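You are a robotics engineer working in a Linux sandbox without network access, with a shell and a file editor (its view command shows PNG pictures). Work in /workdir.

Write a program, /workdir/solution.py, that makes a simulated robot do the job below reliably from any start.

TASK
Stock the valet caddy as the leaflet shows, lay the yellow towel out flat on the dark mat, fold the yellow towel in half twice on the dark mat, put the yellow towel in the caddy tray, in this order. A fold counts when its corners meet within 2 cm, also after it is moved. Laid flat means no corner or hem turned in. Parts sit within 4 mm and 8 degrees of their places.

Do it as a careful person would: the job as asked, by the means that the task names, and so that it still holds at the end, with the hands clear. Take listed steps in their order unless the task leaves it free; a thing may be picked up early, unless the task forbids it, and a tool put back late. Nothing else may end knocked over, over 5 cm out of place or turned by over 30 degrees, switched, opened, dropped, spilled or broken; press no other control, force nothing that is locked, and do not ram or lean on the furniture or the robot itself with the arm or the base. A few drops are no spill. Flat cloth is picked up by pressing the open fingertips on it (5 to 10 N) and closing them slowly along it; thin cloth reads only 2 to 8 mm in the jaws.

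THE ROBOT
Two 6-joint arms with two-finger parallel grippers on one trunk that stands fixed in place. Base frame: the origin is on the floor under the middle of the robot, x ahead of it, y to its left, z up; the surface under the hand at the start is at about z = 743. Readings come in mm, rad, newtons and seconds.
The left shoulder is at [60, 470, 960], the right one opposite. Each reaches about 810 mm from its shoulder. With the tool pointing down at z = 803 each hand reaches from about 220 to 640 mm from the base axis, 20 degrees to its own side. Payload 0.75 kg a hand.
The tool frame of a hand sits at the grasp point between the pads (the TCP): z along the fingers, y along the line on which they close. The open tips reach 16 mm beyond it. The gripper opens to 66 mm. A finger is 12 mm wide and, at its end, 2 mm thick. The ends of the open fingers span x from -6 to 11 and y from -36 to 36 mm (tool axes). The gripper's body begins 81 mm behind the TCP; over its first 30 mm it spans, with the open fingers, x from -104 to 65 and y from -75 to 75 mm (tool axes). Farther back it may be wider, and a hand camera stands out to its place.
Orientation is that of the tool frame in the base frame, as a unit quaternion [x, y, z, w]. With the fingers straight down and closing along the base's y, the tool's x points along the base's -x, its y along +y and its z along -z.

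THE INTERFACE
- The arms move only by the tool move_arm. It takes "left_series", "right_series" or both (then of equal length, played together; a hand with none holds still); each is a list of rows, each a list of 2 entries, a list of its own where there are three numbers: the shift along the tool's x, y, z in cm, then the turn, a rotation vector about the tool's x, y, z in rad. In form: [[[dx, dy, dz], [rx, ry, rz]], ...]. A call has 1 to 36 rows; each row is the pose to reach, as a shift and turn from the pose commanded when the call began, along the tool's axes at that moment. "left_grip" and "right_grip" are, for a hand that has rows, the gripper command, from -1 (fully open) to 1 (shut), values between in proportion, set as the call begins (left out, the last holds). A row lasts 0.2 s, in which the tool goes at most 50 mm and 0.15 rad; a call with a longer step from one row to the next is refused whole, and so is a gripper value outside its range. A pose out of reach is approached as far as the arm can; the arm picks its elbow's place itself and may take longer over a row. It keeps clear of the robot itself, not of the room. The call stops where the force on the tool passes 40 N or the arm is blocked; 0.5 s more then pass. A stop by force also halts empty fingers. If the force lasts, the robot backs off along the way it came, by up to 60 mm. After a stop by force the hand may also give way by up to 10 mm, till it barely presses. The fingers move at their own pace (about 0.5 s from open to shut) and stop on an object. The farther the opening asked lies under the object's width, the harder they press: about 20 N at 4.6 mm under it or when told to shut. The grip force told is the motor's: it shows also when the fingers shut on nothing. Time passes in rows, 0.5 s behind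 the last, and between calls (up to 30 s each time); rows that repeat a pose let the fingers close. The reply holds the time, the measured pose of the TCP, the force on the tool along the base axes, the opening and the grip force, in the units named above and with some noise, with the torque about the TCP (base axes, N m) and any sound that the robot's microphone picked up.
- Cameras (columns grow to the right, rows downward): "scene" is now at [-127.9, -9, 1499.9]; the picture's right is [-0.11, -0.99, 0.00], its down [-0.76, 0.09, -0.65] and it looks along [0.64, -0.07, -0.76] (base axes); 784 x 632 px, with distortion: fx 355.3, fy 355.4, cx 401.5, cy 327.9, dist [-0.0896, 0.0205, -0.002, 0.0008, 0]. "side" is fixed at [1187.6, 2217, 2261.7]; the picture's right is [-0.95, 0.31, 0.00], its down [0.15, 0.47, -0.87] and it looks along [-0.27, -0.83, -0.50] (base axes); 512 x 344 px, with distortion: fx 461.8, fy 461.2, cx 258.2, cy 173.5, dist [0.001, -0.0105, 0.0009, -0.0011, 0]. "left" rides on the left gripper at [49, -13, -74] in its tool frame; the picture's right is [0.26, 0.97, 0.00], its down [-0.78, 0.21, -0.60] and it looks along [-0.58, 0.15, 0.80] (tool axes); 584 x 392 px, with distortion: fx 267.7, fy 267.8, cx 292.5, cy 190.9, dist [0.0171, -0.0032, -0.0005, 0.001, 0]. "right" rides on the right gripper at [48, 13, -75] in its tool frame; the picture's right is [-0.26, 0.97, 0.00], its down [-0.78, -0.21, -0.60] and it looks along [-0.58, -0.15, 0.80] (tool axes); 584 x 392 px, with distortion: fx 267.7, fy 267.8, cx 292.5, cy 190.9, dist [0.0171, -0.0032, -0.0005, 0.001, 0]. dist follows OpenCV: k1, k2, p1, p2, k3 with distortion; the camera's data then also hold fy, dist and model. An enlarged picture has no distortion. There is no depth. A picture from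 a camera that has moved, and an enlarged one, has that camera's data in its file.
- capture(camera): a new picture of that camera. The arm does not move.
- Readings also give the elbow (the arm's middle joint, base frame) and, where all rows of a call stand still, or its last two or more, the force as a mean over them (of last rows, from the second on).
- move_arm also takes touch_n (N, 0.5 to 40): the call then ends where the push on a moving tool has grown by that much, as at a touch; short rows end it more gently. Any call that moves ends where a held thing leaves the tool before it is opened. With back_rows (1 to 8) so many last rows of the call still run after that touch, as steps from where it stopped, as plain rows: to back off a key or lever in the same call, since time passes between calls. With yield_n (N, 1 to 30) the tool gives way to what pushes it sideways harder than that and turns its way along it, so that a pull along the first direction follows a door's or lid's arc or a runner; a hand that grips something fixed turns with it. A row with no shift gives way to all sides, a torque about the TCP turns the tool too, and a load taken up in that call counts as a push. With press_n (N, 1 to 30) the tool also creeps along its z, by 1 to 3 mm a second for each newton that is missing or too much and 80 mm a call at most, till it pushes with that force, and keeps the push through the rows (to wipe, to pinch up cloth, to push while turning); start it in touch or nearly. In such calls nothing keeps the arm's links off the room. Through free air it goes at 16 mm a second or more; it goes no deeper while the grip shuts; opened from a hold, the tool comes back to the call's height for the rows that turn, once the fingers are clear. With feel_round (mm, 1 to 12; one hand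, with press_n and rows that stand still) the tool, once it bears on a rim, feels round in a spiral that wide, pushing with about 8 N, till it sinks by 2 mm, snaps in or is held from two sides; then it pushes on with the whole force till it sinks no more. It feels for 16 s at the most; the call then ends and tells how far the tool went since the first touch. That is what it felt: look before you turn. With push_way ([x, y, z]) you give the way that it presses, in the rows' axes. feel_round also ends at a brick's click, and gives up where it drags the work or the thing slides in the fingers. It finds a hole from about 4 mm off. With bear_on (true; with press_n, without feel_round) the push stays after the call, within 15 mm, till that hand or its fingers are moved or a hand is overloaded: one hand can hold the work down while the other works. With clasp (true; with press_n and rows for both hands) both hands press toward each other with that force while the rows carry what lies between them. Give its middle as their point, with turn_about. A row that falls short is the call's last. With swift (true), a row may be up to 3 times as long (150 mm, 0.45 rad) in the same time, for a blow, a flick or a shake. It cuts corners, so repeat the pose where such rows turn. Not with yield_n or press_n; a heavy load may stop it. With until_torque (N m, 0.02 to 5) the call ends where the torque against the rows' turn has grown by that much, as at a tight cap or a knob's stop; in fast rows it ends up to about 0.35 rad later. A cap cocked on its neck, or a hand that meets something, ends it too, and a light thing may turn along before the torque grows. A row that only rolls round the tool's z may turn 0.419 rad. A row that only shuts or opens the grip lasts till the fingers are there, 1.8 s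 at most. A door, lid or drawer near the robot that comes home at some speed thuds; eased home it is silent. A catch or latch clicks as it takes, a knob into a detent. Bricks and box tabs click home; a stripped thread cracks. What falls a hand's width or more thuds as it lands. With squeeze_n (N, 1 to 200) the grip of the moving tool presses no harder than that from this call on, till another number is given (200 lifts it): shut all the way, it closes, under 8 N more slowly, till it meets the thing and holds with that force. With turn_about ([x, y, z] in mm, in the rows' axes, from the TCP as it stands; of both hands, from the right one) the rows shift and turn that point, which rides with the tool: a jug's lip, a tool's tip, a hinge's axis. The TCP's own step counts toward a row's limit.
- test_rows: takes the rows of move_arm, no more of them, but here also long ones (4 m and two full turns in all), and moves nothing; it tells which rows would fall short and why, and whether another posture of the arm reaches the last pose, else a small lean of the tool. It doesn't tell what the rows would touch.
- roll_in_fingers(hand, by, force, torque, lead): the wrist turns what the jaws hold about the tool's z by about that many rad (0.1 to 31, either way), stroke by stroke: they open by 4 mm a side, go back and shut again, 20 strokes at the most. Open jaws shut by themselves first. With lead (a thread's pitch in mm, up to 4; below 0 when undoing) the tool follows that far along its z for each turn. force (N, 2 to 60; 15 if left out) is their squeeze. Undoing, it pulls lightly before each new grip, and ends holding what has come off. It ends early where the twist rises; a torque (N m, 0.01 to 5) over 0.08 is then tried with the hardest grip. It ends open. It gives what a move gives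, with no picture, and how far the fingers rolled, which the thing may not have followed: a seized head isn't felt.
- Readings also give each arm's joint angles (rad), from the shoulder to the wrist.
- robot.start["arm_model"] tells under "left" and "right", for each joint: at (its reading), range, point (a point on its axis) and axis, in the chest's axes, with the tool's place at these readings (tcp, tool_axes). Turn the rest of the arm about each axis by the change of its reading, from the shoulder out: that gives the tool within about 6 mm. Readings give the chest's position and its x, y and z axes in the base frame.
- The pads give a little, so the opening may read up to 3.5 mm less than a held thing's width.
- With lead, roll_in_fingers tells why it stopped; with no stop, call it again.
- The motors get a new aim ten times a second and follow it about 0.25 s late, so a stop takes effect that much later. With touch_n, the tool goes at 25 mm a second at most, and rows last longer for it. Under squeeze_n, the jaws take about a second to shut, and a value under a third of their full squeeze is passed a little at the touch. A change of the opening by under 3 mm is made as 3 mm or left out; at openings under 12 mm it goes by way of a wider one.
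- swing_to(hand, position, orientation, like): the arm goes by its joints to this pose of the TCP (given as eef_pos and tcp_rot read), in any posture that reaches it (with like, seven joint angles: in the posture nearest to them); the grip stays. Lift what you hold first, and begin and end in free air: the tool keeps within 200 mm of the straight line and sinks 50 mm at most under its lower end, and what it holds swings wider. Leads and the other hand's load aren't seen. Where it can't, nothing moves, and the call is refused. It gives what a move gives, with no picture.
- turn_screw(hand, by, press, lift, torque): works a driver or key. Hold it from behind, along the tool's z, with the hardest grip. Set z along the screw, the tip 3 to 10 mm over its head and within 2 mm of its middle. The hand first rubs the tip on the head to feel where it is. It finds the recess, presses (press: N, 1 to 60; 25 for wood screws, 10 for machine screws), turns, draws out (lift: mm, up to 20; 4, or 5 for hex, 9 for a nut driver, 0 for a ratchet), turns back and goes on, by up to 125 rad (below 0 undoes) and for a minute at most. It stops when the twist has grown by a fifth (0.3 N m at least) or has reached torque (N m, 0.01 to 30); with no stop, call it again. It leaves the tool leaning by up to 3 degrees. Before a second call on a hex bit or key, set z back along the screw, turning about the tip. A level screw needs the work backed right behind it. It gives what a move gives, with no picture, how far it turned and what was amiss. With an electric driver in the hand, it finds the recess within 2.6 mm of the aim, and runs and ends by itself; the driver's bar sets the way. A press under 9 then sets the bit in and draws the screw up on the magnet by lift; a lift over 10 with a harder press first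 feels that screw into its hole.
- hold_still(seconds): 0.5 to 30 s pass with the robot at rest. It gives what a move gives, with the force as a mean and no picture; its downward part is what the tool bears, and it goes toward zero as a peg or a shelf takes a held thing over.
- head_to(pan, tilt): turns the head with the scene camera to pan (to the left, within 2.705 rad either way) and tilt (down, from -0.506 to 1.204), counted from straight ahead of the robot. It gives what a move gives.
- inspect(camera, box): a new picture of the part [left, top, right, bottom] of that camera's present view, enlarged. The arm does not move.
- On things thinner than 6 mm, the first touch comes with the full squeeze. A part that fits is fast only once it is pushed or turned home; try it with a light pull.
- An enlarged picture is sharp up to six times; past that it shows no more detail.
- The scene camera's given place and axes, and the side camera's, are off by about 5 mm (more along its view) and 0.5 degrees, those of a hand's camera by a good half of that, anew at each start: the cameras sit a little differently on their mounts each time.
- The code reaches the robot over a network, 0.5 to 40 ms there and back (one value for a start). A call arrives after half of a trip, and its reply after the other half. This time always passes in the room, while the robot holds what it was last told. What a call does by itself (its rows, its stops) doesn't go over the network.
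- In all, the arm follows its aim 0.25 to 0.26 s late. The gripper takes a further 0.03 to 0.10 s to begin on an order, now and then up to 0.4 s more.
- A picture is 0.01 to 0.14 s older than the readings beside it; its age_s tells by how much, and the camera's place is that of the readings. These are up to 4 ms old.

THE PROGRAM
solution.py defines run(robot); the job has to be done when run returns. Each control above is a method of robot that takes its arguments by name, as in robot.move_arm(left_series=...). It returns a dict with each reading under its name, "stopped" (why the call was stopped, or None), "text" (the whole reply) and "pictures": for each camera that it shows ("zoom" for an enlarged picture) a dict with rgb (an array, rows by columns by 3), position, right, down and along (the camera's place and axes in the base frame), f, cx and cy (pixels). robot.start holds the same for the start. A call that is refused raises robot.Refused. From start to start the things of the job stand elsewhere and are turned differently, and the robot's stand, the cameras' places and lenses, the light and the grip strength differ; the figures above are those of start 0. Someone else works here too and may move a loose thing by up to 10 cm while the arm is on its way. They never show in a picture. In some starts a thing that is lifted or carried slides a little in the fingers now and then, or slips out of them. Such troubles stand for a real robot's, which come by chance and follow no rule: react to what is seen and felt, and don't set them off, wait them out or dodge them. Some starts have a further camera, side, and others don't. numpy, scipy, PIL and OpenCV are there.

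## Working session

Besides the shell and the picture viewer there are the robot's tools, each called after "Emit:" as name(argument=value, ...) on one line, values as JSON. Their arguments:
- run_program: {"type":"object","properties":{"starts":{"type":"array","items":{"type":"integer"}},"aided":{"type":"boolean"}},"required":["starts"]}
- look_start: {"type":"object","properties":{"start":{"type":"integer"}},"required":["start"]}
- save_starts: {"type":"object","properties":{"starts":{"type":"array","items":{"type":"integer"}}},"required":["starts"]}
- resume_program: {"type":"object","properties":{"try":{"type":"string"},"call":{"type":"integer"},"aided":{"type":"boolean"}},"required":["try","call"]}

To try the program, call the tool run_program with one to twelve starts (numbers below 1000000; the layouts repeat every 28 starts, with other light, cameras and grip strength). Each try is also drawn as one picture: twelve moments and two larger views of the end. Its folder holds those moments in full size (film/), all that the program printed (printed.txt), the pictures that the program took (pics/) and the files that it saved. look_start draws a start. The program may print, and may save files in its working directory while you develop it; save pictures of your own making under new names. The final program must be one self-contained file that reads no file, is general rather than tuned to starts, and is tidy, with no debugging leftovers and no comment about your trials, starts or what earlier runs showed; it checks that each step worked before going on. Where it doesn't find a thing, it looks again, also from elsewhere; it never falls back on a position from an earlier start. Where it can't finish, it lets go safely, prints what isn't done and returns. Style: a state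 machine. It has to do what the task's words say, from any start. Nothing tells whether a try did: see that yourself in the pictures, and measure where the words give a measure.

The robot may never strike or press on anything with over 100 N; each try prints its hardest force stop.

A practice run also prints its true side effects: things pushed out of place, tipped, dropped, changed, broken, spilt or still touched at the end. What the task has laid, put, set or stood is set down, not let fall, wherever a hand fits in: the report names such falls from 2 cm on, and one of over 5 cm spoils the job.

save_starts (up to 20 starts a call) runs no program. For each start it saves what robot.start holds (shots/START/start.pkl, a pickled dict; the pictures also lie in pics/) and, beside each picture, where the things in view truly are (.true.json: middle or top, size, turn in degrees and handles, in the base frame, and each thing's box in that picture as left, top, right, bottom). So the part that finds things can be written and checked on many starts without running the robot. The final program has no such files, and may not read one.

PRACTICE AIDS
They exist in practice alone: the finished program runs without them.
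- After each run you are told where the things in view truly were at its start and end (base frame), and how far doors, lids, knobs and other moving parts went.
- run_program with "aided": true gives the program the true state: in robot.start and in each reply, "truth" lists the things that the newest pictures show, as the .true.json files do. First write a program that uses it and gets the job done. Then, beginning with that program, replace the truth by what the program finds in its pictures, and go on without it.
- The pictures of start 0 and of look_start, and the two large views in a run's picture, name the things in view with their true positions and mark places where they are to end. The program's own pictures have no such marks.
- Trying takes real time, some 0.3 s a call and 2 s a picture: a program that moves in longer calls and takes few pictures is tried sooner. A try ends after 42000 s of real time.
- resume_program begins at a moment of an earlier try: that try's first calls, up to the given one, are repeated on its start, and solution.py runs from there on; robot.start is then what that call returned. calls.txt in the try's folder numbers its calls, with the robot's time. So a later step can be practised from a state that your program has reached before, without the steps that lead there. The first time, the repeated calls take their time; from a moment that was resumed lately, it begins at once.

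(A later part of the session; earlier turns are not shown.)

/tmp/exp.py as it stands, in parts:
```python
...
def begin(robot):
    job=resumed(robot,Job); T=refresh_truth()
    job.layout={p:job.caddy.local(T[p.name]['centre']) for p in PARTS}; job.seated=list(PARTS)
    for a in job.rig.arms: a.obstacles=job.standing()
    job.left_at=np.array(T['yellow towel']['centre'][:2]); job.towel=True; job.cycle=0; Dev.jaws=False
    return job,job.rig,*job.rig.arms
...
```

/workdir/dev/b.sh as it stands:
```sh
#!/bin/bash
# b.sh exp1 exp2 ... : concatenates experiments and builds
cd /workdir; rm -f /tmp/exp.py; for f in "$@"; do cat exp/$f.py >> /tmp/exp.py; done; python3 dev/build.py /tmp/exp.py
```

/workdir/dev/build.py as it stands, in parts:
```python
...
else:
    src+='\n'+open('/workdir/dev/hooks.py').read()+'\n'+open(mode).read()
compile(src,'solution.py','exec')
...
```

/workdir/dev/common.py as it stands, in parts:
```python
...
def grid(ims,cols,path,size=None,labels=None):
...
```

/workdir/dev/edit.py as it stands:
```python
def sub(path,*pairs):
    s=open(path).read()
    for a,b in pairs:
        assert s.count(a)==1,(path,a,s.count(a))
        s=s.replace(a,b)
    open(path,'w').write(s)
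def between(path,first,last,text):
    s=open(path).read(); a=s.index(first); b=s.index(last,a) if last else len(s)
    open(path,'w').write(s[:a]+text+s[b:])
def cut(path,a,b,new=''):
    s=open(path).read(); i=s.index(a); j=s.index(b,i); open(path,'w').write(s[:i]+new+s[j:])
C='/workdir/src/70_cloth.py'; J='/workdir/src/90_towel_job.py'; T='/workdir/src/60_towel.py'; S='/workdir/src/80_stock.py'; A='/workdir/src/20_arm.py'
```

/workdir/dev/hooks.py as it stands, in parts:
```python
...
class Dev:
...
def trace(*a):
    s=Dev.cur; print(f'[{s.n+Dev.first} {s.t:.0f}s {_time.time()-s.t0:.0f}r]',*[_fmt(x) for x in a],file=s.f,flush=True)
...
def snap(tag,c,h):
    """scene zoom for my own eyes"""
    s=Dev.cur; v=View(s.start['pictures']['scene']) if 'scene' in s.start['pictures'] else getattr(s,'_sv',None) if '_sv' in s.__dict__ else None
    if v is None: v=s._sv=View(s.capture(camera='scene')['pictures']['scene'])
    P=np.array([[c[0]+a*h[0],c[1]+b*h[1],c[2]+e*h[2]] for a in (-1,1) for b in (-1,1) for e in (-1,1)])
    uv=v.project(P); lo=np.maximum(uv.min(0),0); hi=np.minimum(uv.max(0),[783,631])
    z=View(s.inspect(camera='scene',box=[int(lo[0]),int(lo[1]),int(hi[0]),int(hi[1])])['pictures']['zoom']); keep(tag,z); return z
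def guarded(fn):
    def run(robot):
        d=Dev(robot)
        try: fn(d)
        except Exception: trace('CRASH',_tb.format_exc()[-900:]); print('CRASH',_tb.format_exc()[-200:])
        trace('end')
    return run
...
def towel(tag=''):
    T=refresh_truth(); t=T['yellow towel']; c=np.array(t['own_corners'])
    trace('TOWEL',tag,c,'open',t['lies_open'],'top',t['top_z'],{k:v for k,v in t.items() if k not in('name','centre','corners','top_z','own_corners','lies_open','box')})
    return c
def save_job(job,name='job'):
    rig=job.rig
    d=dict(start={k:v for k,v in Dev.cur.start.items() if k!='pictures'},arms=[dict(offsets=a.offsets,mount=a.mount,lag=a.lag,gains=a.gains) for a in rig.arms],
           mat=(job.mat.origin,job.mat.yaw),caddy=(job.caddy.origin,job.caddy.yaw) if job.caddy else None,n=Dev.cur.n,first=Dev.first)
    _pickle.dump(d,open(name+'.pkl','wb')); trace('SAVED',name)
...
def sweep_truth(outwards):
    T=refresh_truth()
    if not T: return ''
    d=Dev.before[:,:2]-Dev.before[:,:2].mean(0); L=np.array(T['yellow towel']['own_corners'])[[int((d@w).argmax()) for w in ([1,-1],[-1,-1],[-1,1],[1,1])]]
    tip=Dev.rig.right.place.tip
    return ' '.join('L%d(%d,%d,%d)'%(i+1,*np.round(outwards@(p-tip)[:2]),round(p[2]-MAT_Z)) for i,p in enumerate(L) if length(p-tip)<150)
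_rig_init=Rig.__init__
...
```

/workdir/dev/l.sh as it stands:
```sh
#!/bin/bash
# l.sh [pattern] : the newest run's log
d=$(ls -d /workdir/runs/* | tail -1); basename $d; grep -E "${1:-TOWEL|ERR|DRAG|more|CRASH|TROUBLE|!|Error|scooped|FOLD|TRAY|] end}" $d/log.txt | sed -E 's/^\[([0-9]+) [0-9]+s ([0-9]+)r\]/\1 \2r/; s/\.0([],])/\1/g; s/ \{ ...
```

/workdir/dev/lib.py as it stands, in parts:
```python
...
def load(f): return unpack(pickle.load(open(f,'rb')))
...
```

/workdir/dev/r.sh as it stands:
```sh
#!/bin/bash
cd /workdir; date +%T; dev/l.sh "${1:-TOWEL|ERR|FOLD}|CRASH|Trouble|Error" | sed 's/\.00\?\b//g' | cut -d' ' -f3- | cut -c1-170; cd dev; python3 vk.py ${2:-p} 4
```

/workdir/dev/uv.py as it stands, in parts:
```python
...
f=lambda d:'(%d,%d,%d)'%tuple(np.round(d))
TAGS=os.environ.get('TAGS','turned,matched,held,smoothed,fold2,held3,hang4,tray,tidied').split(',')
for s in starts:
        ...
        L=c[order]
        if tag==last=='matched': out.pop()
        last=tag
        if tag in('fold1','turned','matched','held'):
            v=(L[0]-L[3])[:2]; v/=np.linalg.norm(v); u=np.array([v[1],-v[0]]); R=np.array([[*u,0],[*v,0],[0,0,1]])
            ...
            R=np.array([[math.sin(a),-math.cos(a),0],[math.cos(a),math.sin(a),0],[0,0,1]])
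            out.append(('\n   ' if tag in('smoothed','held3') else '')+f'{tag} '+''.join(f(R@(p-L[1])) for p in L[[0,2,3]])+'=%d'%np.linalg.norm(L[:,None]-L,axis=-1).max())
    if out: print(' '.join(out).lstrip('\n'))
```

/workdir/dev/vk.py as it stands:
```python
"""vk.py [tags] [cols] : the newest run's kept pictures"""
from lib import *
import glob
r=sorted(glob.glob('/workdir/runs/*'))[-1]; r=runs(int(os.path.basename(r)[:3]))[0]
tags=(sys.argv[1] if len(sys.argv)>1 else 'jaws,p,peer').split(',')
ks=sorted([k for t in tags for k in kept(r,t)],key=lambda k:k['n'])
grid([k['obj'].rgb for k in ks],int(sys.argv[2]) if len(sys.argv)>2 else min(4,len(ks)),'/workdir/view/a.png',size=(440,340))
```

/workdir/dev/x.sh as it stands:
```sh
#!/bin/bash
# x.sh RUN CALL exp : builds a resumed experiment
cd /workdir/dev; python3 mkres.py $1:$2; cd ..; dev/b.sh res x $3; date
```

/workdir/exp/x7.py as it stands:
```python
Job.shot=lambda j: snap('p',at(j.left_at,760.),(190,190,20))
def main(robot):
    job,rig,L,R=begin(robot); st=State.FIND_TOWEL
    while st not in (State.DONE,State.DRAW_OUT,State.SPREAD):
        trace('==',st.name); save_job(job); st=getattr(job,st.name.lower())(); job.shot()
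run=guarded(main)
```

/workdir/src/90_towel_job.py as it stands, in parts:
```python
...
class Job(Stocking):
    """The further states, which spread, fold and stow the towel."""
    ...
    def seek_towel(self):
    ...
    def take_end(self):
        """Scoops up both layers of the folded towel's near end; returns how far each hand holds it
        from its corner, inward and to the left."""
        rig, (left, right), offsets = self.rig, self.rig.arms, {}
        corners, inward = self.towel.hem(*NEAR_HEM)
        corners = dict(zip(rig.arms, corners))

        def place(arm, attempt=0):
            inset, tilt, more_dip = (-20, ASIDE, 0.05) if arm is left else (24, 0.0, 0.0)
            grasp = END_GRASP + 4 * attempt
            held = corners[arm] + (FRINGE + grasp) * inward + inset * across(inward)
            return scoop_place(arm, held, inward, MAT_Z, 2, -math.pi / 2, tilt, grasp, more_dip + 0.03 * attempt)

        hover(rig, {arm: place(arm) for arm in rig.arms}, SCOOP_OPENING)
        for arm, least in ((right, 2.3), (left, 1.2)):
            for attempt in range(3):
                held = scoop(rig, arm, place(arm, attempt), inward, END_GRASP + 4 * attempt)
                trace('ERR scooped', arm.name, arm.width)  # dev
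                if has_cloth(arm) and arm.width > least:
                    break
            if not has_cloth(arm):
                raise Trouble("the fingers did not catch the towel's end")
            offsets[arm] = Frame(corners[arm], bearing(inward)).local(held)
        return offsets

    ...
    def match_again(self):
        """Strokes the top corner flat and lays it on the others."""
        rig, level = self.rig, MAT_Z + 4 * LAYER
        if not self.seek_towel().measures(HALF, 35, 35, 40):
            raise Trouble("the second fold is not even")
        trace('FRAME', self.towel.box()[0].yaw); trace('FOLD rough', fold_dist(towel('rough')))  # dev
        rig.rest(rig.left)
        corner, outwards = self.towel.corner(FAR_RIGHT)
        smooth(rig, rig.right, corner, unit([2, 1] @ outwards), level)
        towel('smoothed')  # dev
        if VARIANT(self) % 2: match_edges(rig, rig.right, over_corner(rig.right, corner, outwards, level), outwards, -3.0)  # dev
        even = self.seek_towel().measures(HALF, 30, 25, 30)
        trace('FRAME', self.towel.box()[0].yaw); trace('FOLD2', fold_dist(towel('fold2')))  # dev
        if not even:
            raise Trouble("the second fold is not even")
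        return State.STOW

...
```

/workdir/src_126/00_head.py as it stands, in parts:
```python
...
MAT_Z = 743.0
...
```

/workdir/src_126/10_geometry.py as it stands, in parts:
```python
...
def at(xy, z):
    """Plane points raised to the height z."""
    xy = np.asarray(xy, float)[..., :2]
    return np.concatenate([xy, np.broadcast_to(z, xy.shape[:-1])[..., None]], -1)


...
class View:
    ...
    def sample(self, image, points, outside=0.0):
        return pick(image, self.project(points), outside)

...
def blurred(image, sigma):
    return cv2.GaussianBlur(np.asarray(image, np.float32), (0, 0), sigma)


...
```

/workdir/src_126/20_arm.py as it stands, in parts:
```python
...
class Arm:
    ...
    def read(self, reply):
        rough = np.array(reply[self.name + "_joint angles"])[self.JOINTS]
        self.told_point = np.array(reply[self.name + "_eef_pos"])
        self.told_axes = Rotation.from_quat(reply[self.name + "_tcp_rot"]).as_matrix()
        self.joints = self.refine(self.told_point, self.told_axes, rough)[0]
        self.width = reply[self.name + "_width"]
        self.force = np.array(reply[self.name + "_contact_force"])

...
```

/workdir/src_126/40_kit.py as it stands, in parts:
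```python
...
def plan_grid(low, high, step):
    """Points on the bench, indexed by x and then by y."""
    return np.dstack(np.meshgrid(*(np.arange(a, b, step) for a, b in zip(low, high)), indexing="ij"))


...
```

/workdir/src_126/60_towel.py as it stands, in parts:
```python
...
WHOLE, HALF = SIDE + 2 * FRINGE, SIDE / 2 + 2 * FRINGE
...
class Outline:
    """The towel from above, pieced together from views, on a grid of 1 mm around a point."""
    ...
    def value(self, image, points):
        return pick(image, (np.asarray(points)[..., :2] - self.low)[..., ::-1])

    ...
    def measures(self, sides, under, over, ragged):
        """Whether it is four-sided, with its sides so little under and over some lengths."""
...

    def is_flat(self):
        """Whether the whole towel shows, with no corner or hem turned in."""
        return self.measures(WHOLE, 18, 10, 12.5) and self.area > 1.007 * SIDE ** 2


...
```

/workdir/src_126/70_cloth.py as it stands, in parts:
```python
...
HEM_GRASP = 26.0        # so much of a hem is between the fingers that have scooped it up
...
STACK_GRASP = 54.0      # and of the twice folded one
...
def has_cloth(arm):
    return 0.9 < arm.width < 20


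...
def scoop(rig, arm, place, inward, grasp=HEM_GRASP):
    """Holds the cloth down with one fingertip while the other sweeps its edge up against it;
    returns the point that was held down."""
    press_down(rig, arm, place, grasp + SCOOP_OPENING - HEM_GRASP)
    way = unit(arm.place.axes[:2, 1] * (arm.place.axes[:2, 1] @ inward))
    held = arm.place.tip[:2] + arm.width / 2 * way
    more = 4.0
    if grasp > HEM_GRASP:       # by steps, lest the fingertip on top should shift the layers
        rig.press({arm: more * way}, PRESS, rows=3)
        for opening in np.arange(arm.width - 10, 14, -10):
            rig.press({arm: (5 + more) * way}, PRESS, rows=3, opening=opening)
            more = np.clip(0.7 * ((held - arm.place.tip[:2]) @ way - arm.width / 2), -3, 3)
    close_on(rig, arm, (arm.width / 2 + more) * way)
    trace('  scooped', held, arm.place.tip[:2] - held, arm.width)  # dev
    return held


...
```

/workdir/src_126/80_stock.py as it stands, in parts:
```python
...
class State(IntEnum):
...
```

View /workdir/view/a.png

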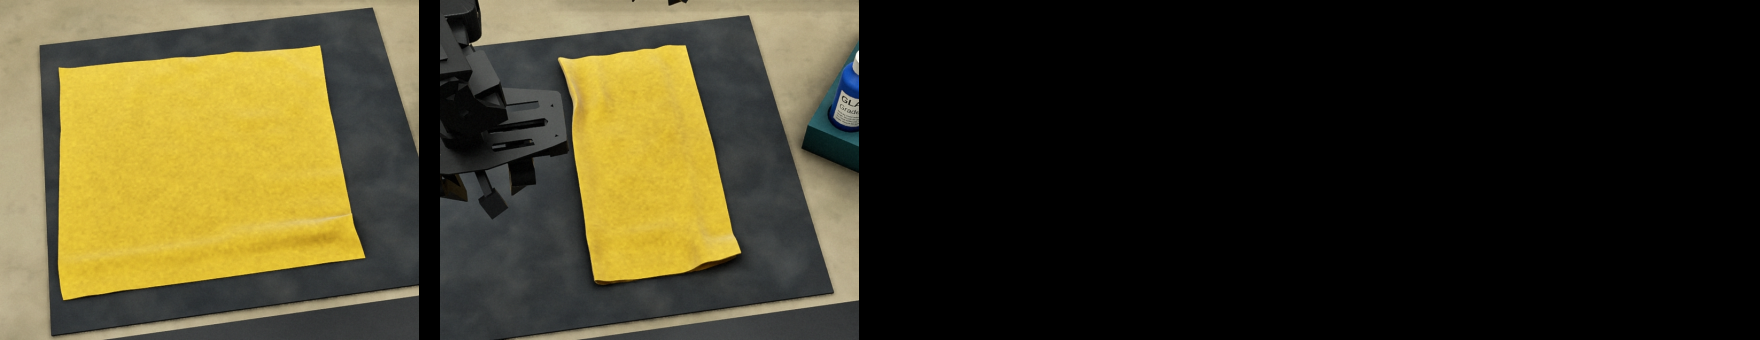

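```bash
cd /workdir; python3 - <<'E'
import sys; sys.path.insert(0,'dev')
from edit import *
sub('dev/hooks.py',("'L%d(%d,%d,%d)'%(i+1,*np.round(outwards@(p-tip)[:2]),round(p[2]-MAT_Z))","'L%d(%s,z%d)'%(i+1,','.join('%d'%round(v) for v in outwards@(p-tip)[:2]),round(p[2]-MAT_Z))"))
import re
b=re.search(r'TOWEL before (\[\[.*?\]\])',open('runs/126_start292/log.txt').read())[1]
open('exp/x7.py','w').write(open('exp/x7.py').read().replace("st=State.FIND_TOWEL","st=State.MATCH_ONCE; Dev.before=np.array(%s); trace('TOWEL before',Dev.before)"%b))
E
grep "== MATCH_ONCE" runs/126_start292/log.txt; dev/x.sh 126_start292 483 x7
```

```text
[483 766s 144r] == MATCH_ONCE
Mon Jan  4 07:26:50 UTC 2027
```

Emit:
resume_program(try="126_start292", call=483, aided=true)

```text
start 292: the program crashed; ended at 766 s after 0 calls; force stops 0; side effects: none; picture: runs/127_start292/film.png
truly, at the start (base frame, mm): valet caddy middle [402.0, -473.0, 760.0], turned -39.0 degrees; glass cleaner bottle middle [254.0, 250.0, 800.0], turned -56.0 degrees; wax bottle middle [371.0, 210.0, 800.0], turned -97.0 degrees; wheel cleaner bottle middle [263.0, 426.0, 800.0], turned 154.0 degrees; touch-up paint stick middle [235.0, 361.0, 782.0], turned 161.0 degrees; lacquer stick middle [261.0, 180.0, 782.0], turned 65.0 degrees; door seal stick middle [488.0, 434.0, 782.0], turned -55.0 degrees; lock oil stick middle [323.0, 308.0, 782.0], turned 12.0 degrees; yellow towel middle [526.0, 283.0, 758.0], its own corners [[506.0, 312.0, 742.0], [609.0, 226.0, 760.0], [596.0, 243.0, 778.0], [374.0, 334.0, 741.0]], 30% lying open; dark mat top [435.0, -60.0, 743.0], turned -90.0 degrees; caddy tray top [365.0, -519.0, 744.0], turned -39.0 degrees
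truly, at the end (base frame, mm): valet caddy middle [402.0, -473.0, 760.0], turned -39.0 degrees; glass cleaner bottle middle [428.0, -331.0, 808.0], turned -106.0 degrees; wax bottle middle [482.0, -374.0, 808.0], turned -178.0 degrees; wheel cleaner bottle middle [535.0, -415.0, 808.0], turned -157.0 degrees; touch-up paint stick middle [385.0, -372.0, 790.0], turned 136.0 degrees; lacquer stick middle [425.0, -403.0, 790.0], turned 57.0 degrees; door seal stick middle [465.0, -435.0, 790.0], turned -128.0 degrees; lock oil stick middle [505.0, -468.0, 790.0], turned -31.0 degrees; yellow towel middle [435.0, -106.0, 746.0], its own corners [[292.0, -179.0, 744.0], [592.0, -176.0, 744.0], [594.0, -182.0, 745.0], [285.0, -181.0, 761.0]], 49% lying open; dark mat top [435.0, -60.0, 743.0], turned -90.0 degrees; caddy tray top [365.0, -519.0, 744.0], turned -39.0 degrees; valet leaflet middle [771.0, -256.0, 873.0], turned -99.0 degrees
Traceback (most recent call last):
  File "solution.py", line 2532, in run
    job, state = Job(robot), State.CALIBRATE
                 ~~~^^^^^^^
  File "solution.py", line 2065, in __init__
    super().__init__(robot)
    ~~~~~~~~~~~~~~~~^^^^^^^
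  File "solution.py", line 1854, in __init__
    self.rig = Rig(robot)
               ~~~^^^^^^^
  File "solution.py", line 2636, in _rig_new
    def _rig_new(s,r): _rig_init(s,r); Dev.rig=s
                       ~~~~~~~~~^^^^^
  File "solution.py", line 388, in __init__
    self.left, self.right = self.arms = [Arm(name, robot.start) for name in ("left", "right")]
                                         ~~~^^^^^^^^^^^^^^^^^^^
  File "solution.py", line 244, in __init__
    self.eye_point = self.eye(View(start["pictures"][name]))[0]
                                   ~~~~~~~~~~~~~~~~~^^^^^^
KeyError: 'left'
```

```bash
cd /workdir; dev/r.sh "==|SWEEP|scooped|LAID|TRAY" p; TAGS=turned,swept,matched,held,placed,rough,smoothed,fold2,held3,tray,tidied python3 dev/uv.py 127
```

```text
07:29:32
127_start292grep: /workdir/runs/127_start292/log.txt: No such file or directory
Traceback (most recent call last):
  File "/workdir/dev/vk.py", line 7, in <module>
    grid([k['obj'].rgb for k in ks],int(sys.argv[2]) if len(sys.argv)>2 else min(4,len(ks)),'/workdir/view/a.png',size=(440,340))
    ~~~~^^^^^^^^^^^^^^^^^^^^^^^^^^^^^^^^^^^^^^^^^^^^^^^^^^^^^^^^^^^^^^^^^^^^^^^^^^^^^^^^^^^^^^^^^^^^^^^^^^^^^^^^^^^^^^^^^^^^^^^^^
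  File "/workdir/dev/common.py", line 29, in grid
    cv2.imwrite(path,np.vstack([np.hstack(out[i:i+cols]) for i in range(0,len(out),cols)])[:,:,::-1])
                     ~~~~~~~~~^^^^^^^^^^^^^^^^^^^^^^^^^^^^^^^^^^^^^^^^^^^^^^^^^^^^^^^^^^^^
ValueError: need at least one array to concatenate
Traceback (most recent call last):
  File "/workdir/dev/uv.py", line 8, in <module>
    for l in open(f'/workdir/runs/{run}_start{s}/log.txt'):
             ~~~~^^^^^^^^^^^^^^^^^^^^^^^^^^^^^^^^^^^^^^^^^
FileNotFoundError: [Errno 2] No such file or directory: '/workdir/runs/127_start292/log.txt'
```

View /workdir/view/a.png

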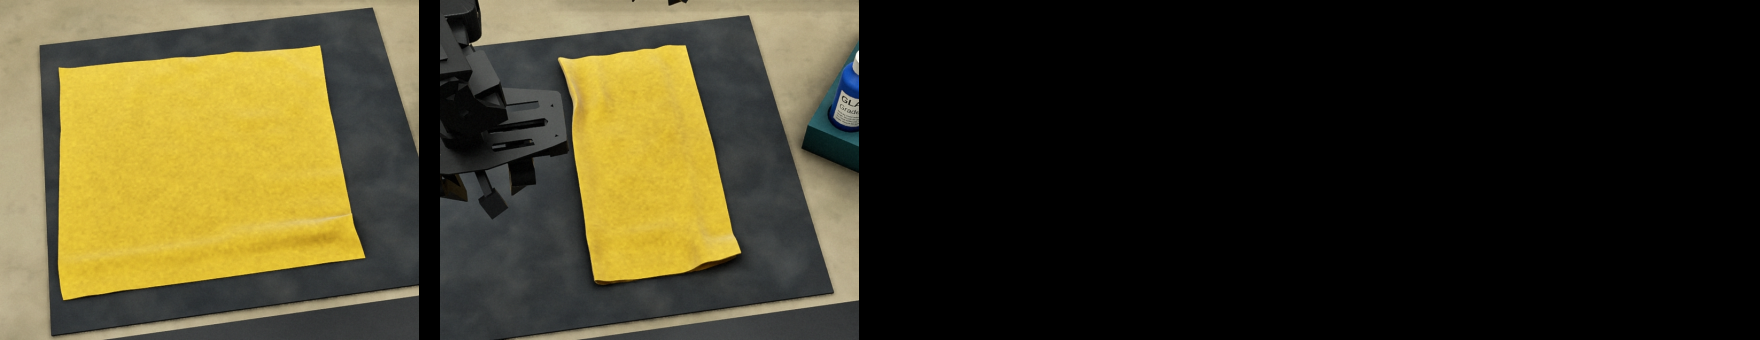

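```bash
cd /workdir; B=$(grep -o "TOWEL before \[\[.*\]\]" runs/126_start292/log.txt | cut -d' ' -f3); cat > exp/x7.py <<E
Job.shot=lambda j: snap('p',at(j.left_at,760.),(170,170,20))
def main(robot):
    job,rig,L,R=begin(robot); st=State.MATCH_ONCE; Dev.before=np.array($B); trace('TOWEL before',Dev.before); job.layered=True
    while st not in (State.DONE,State.DRAW_OUT,State.SPREAD):
        trace('==',st.name); save_job(job); st=getattr(job,st.name.lower())(); job.shot()
run=guarded(main)
E
dev/x.sh 126_start292 483 x7
```

```text
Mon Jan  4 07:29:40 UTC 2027
```

Emit:
resume_program(try="126_start292", call=483, aided=true)

```text
start 292: the program ran to its end; ended at 1031 s after 203 calls; force stops 0; side effects: none; picture: runs/128_start292/film.png
truly, at the start (base frame, mm): valet caddy middle [402.0, -473.0, 760.0], turned -39.0 degrees; glass cleaner bottle middle [254.0, 250.0, 800.0], turned -56.0 degrees; wax bottle middle [371.0, 210.0, 800.0], turned -97.0 degrees; wheel cleaner bottle middle [263.0, 426.0, 800.0], turned 154.0 degrees; touch-up paint stick middle [235.0, 361.0, 782.0], turned 161.0 degrees; lacquer stick middle [261.0, 180.0, 782.0], turned 65.0 degrees; door seal stick middle [488.0, 434.0, 782.0], turned -55.0 degrees; lock oil stick middle [323.0, 308.0, 782.0], turned 12.0 degrees; yellow towel middle [526.0, 283.0, 758.0], its own corners [[506.0, 312.0, 742.0], [609.0, 226.0, 760.0], [596.0, 243.0, 778.0], [374.0, 334.0, 741.0]], 30% lying open; dark mat top [435.0, -60.0, 743.0], turned -90.0 degrees; caddy tray top [365.0, -519.0, 744.0], turned -39.0 degrees
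truly, at the end (base frame, mm): valet caddy middle [401.0, -475.0, 760.0], turned -38.0 degrees; glass cleaner bottle middle [427.0, -333.0, 808.0], turned -106.0 degrees; wax bottle middle [481.0, -376.0, 808.0], turned -178.0 degrees; wheel cleaner bottle middle [533.0, -416.0, 808.0], turned -157.0 degrees; touch-up paint stick middle [383.0, -373.0, 790.0], turned 136.0 degrees; lacquer stick middle [424.0, -405.0, 790.0], turned 57.0 degrees; door seal stick middle [464.0, -436.0, 790.0], turned -128.0 degrees; lock oil stick middle [503.0, -469.0, 790.0], turned -31.0 degrees; yellow towel middle [352.0, -532.0, 753.0], its own corners [[441.0, -537.0, 752.0], [244.0, -541.0, 745.0], [248.0, -554.0, 749.0], [261.0, -570.0, 769.0]], 22% lying open; dark mat top [435.0, -60.0, 743.0], turned -90.0 degrees; caddy tray top [364.0, -521.0, 744.0], turned -38.0 degrees
CRASH ^^^^^^^^^^^^^^^^^^^^^^^^^^^^^^^^^^
  File "solution.py", line 1686, in match_edges
    raise Trouble("the towel's corners lie too far apart")
<run_path>.Trouble: the towel's corners lie too far apart
```

```bash
cd /workdir; dev/r.sh "==|SWEEP|scooped|LAID|TRAY" p; TAGS=turned,swept,matched,held,placed,rough,smoothed,fold2,held3,tray,tidied python3 dev/uv.py 128
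```

```text
07:41:54
128_start292
== MATCH_ONCE
SWEEP [0] reach [36.1] edge [0] L3(37,z14) L4(38,z1)
SWEEP [-12.5] reach [47.7] edge [-0.8] L3(36,z15) L4(50,z1)
SWEEP [4.05] reach [35.9] edge [3.88] L3(37,z10) L4(35,z1)
SWEEP end [-3.94] [-0.63] L3(38,z10) L4(42,z1)
SWEEP [0] reach [37.3] edge [0] L1(34,z1) L2(39,z3)
SWEEP [-6] reach [38.3] edge [-5] L1(40,z1) L2(39,z4)
SWEEP [-11] reach [43.3] edge [-4.92] L1(45,z1) L2(39,z4)
SWEEP end [-6.6] [-5] L1(40,z1) L2(38,z3)
== FOLD_AGAIN
  scooped [309.1,-156] [1.58,1.66] 10
ERR scooped right 10
  scooped [307.1,-36.8] [5.3,2.6] 10.20
ERR scooped left 10.20
== MATCH_AGAIN
== STOW
LAID 2 1.57 4.10 0
  scooped [347.2,-99.5] [2.84,0.98] 4.80
== CHECK_TRAY
TRAY [-3.2,-18.5] [208,189,184,32,34,6]
SWEEP [0,0] reach [40.8,44.4] edge [0,0] L1(37,47,z2) L2(39,17,z4) L3(33,15,z10) L4(-106,-104,z7)
SWEEP [-10.1,-11.4] reach [52,54.7] edge [1.15,-1.15] L1(47,59,z2) L2(43,29,z8) L3(32,15,z11) L4(-95,-94,z6)
SWEEP [4.73,3.48] reach [36.1,42] edge [0.05,1.11] L1(33,44,z2) L2(38,26,z7) L3(32,15,z13) L4(-104,-108,z10)
SWEEP [8.9,5.2] reach [32.1,40.7] edge [0.21,1.48] L1(28,42,z2) L2(36,25,z4) L3(31,16,z13)
SWEEP [14,7.3] reach [28.6,39] edge [1.9,1.87] L1(23,40,z2) L2(31,26,z3) L3(30,16,z14)
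SWEEP [18.7,-5.1] reach [23.5,51.5] edge [1.48,2.03] L1(19,52,z2) L2(26,38,z4) L3(26,15,z19) L4(-113,-96,z10)
SWEEP [22.4,-2.9] reach [19.4,49.9] edge [1.04,2.55] L1(16,49,z2) L2(23,39,z6) L3(23,13,z22)
SWEEP [24.7,-3] reach [16.1,45.6] edge [0.04,-1.88] L1(14,50,z2) L2(21,40,z6) L3(18,12,z23)
SWEEP [27.2,-4.1] reach [16.3,46.6] edge [2.67,-1.89] L1(13,50,z2) L2(20,40,z6) L3(18,13,z23)
CRASH Traceback (most recent call last):
  trace('==',st.name); save_job(job); st=getattr(job,st.name.lower())(); job.shot()
  match_edges(rig, arm, over_corner(arm, corner, outwards, TRAY_Z + 4 * LAYER), outwards, -4)
  raise Trouble("the towel's corners lie too far apart")
towel's corners lie too far apart
292@486 turned (6,2,1)(2,7,17) swept (-6,-2,-1)(-6,-311,9)(-2,-312,-1)=312 swept (1,-2,-1)(4,-310,8)(5,-313,-1)=313 held (-1,2,1)(2,-4,21) placed (-10,3,0)(-11,-29,35)(-162,-149,10)=220 rough (-11,3,0)(-2,-2,4)(-157,-155,11)=221 
   smoothed (-11,-1,0)(-4,-3,4)(-157,-159,11)=223 fold2 (-11,-1,0)(-4,-3,4)(-157,-159,11)=223 
   held3 (-12,0,0)(-5,-2,4)(-144,-149,15)=207 tray (31,-6,-4)(-2,-5,3)(-133,-134,1)=208
```

View /workdir/view/a.png

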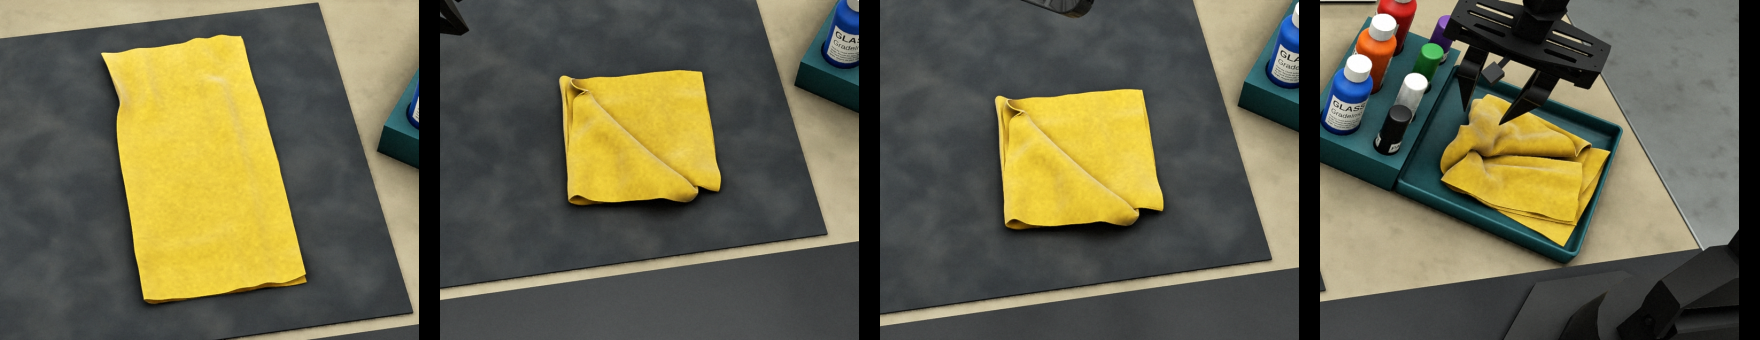

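```bash
cd /workdir; for f in runs/{09,10,11}*/log.txt; do awk -v f=$(echo $f | cut -d/ -f2) '/ERR scooped/{s=s" "substr($6,1,1)$7} /FOLD rough/{print f,s,$6; s=""}' $f; done | sed 's/\.0\b//g'; cat > dev/vq.py <<'E'
"""vq.py cols  RUN_start:call ... : shade images of the scans nearest before those calls"""
from lib import *
import sys,glob
ims=[]
for a in sys.argv[2:]:
    r,c=a.split(':'); best=None
    first=int(open(f'/workdir/runs/{r}/log.txt').readline()[1:].split()[0]); first=first if first>100 else 0
    for f in sorted(glob.glob(f'/workdir/runs/{r}/dbg/*_scan.pkl')):
        n=pickle.load(open(f,'rb'))['n']
        if n+first<=int(c)+3: best=f
    k=load(best); o=Outline(k['obj'],k['around']); m=o.middle; g=plan_grid(m-110,m+110,.5)[::-1,::-1]
    v=k['obj'][0]; im=np.clip(v.sample(v.rgb.astype(np.float32),at(g,750.)),0,255).astype(np.uint8).copy(); cv2.putText(im,a,(4,16),0,.5,(255,255,255)); ims.append(im)
grid(ims,int(sys.argv[1]),'/workdir/view/a.png',size=(330,330))
E
grep -n "def load\|^import\|^from" dev/lib.py dev/common.py; A=$(grep -H "FOLD rough" runs/{11[0-6],128}_*/log.txt | sed 's#runs/\(.*\)/log.txt:\[\([0-9]*\) .*#\1:\2#'); cd dev; python3 vq.py 5 $A
```

```text
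094_start230  [309,308,14,22,304,303]
094_start230  [22,19,16,25,20,5]
094_start246  [298,300,19,16,300,301]
094_start246  [24,25,23,16,6,10]
110_start265  l3.00 r2.30 [25,25,34,3,35,32]
110_start271  l2.70 r2.70 [25,3,13,28,25,14]
113_start288  l2.40 l2.60 r1.60 [17,13,31,11,16,24]
113_start291  l3.00 r2.60 [55,20,15,58,56,14]
113_start292  l2.50 l2.50 r2.80 [9,7,7,14,13,2]
113_start294  l2.30 l2.60 r2.10 [11,13,16,12,20,24]
113_start298  l2.60 r2.90 [8,6,24,6,29,27]
113_start303  l1.90 l1.70 l1.80 r1.90 [21,14,13,29,21,8]
114_start309  l8.70 r2.80 [12,22,37,22,32,31]
114_start312  l5.50 r7.00 [25,22,21,7,13,6]
114_start318  l3.00 r3.20 [22,15,11,18,15,6]
114_start332  l2.50 r3.20 [37,23,24,37,23,21]
116_start292  r3.20 l10.80 [22,25,19,18,10,9]
dev/lib.py:2:import glob,pickle,sys,os,json
dev/lib.py:3:import numpy as np, cv2
dev/lib.py:5:from common import truth,start,loadpic,grid
dev/lib.py:18:def load(f): return unpack(pickle.load(open(f,'rb')))
dev/common.py:1:import pickle, json, glob, os, sys
dev/common.py:2:import numpy as np, cv2
dev/common.py:11:def loadpic(p):
dev/common.py:30:from scipy.spatial.transform import Rotation as Rot
dev/common.py:31:from scipy.optimize import least_squares
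```

View /workdir/view/a.png

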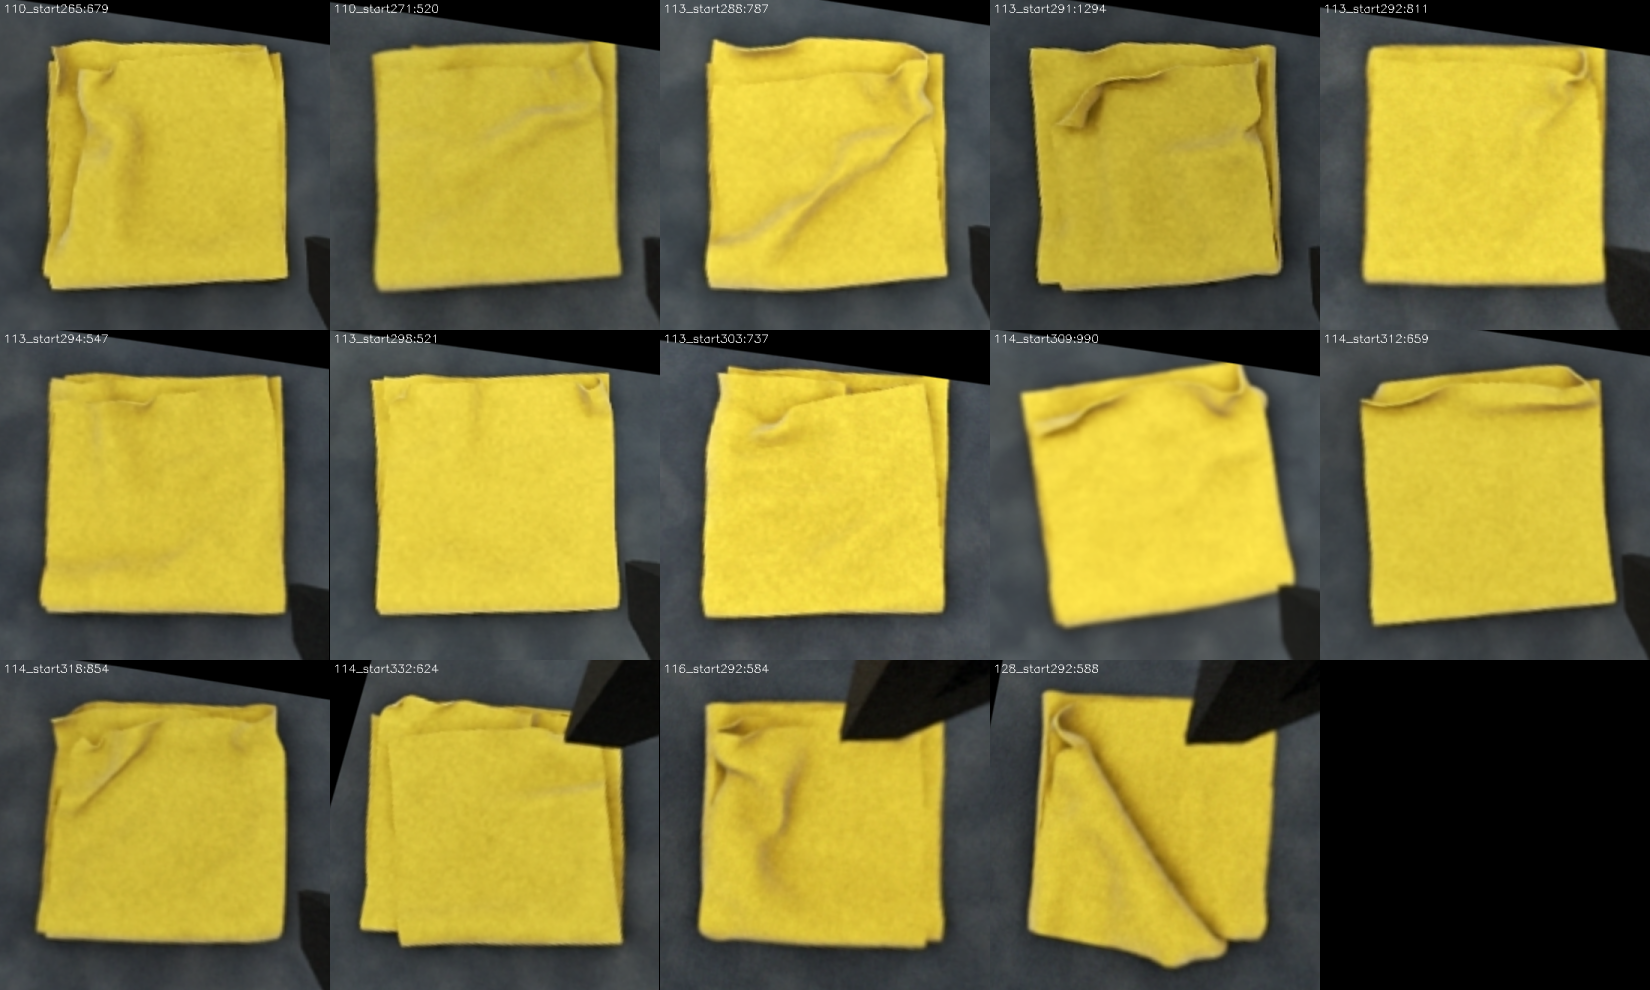

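```bash
cd /workdir; python3 - <<'E'
import sys; sys.path.insert(0,'dev')
from edit import *
sub(T,('''    def is_flat(self):''','''    def seam(self):
        """How dark the darkest line across its middle is, such as a layer makes that lies turned back."""
        shade = blurred(self.shade, 1.0)
        lines = 1 - shade / ndimage.grey_closing(shade, 21).clip(0.1)
        return float(np.percentile(self.value(lines, plan_grid(self.middle - 35, self.middle + 35, 1.0)), 96))

    def is_flat(self):'''))
sub(C,("    if grasp > HEM_GRASP:       # by","    if grasp == STACK_GRASP:    # by"))
sub(J,("for arm, least in ((right, 2.3), (left, 1.2)):","for arm, least, most in ((right, 2.3, 8.5), (left, 1.2, 20.0)):"),("if has_cloth(arm) and arm.width > least:","if least < arm.width < most:"))
sub('dev/vq.py',("    v=k['obj'][0]","    print(a,round(o.seam(),3),end='; '); v=k['obj'][0]"))
sub('dev/uv.py',("if tag in('fold1','turned','matched','held')","if tag in('fold1','turned','swept','matched','held')"),("if tag==last=='matched': out.pop()","if tag in('matched','swept') and last in('matched','swept') and out[-1][0]!='<': out.pop()"),("'turned,matched,held,smoothed,fold2,held3,hang4,tray,tidied'","'turned,swept,matched,rough,smoothed,fold2,held3,tray,tidied'"),("('smoothed','held3')","('rough','held3')"))
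E
A=$(grep -H "FOLD rough" runs/{11[0-6],128}_*/log.txt | sed 's#runs/\(.*\)/log.txt:\[\([0-9]*\) .*#\1:\2#'); cd dev; python3 vq.py 5 $A
```

```text
110_start265:679 0.077; 110_start271:520 0.048; 113_start288:787 0.113; 113_start291:1294 0.046; 113_start292:811 0.032; 113_start294:547 0.037; 113_start298:521 0.024; 113_start303:737 0.027; 114_start309:990 0.025; 114_start312:659 0.027; 114_start318:854 0.032; 114_start332:624 0.032; 116_start292:584 0.155; 128_start292:588 0.314; 
```

```bash
cd /workdir; python3 - <<'E'
import sys; sys.path.insert(0,'dev')
from edit import *
sub(J,("if not self.seek_towel().measures(HALF, 35, 35, 40):","if not self.seek_towel().measures(HALF, 35, 35, 40) or self.towel.seam() > 0.22:"))
E
cd dev; OFF=10,-10 python3 dry2.py 12; cd ..; dev/b.sh full; rm -rf src_126; cp -r src src_129
```

```text
B B q 2 2 12 [435.0, -60.0] ok 16 [428. -19.] {'O': 0.92, 'A': 0.55}
```

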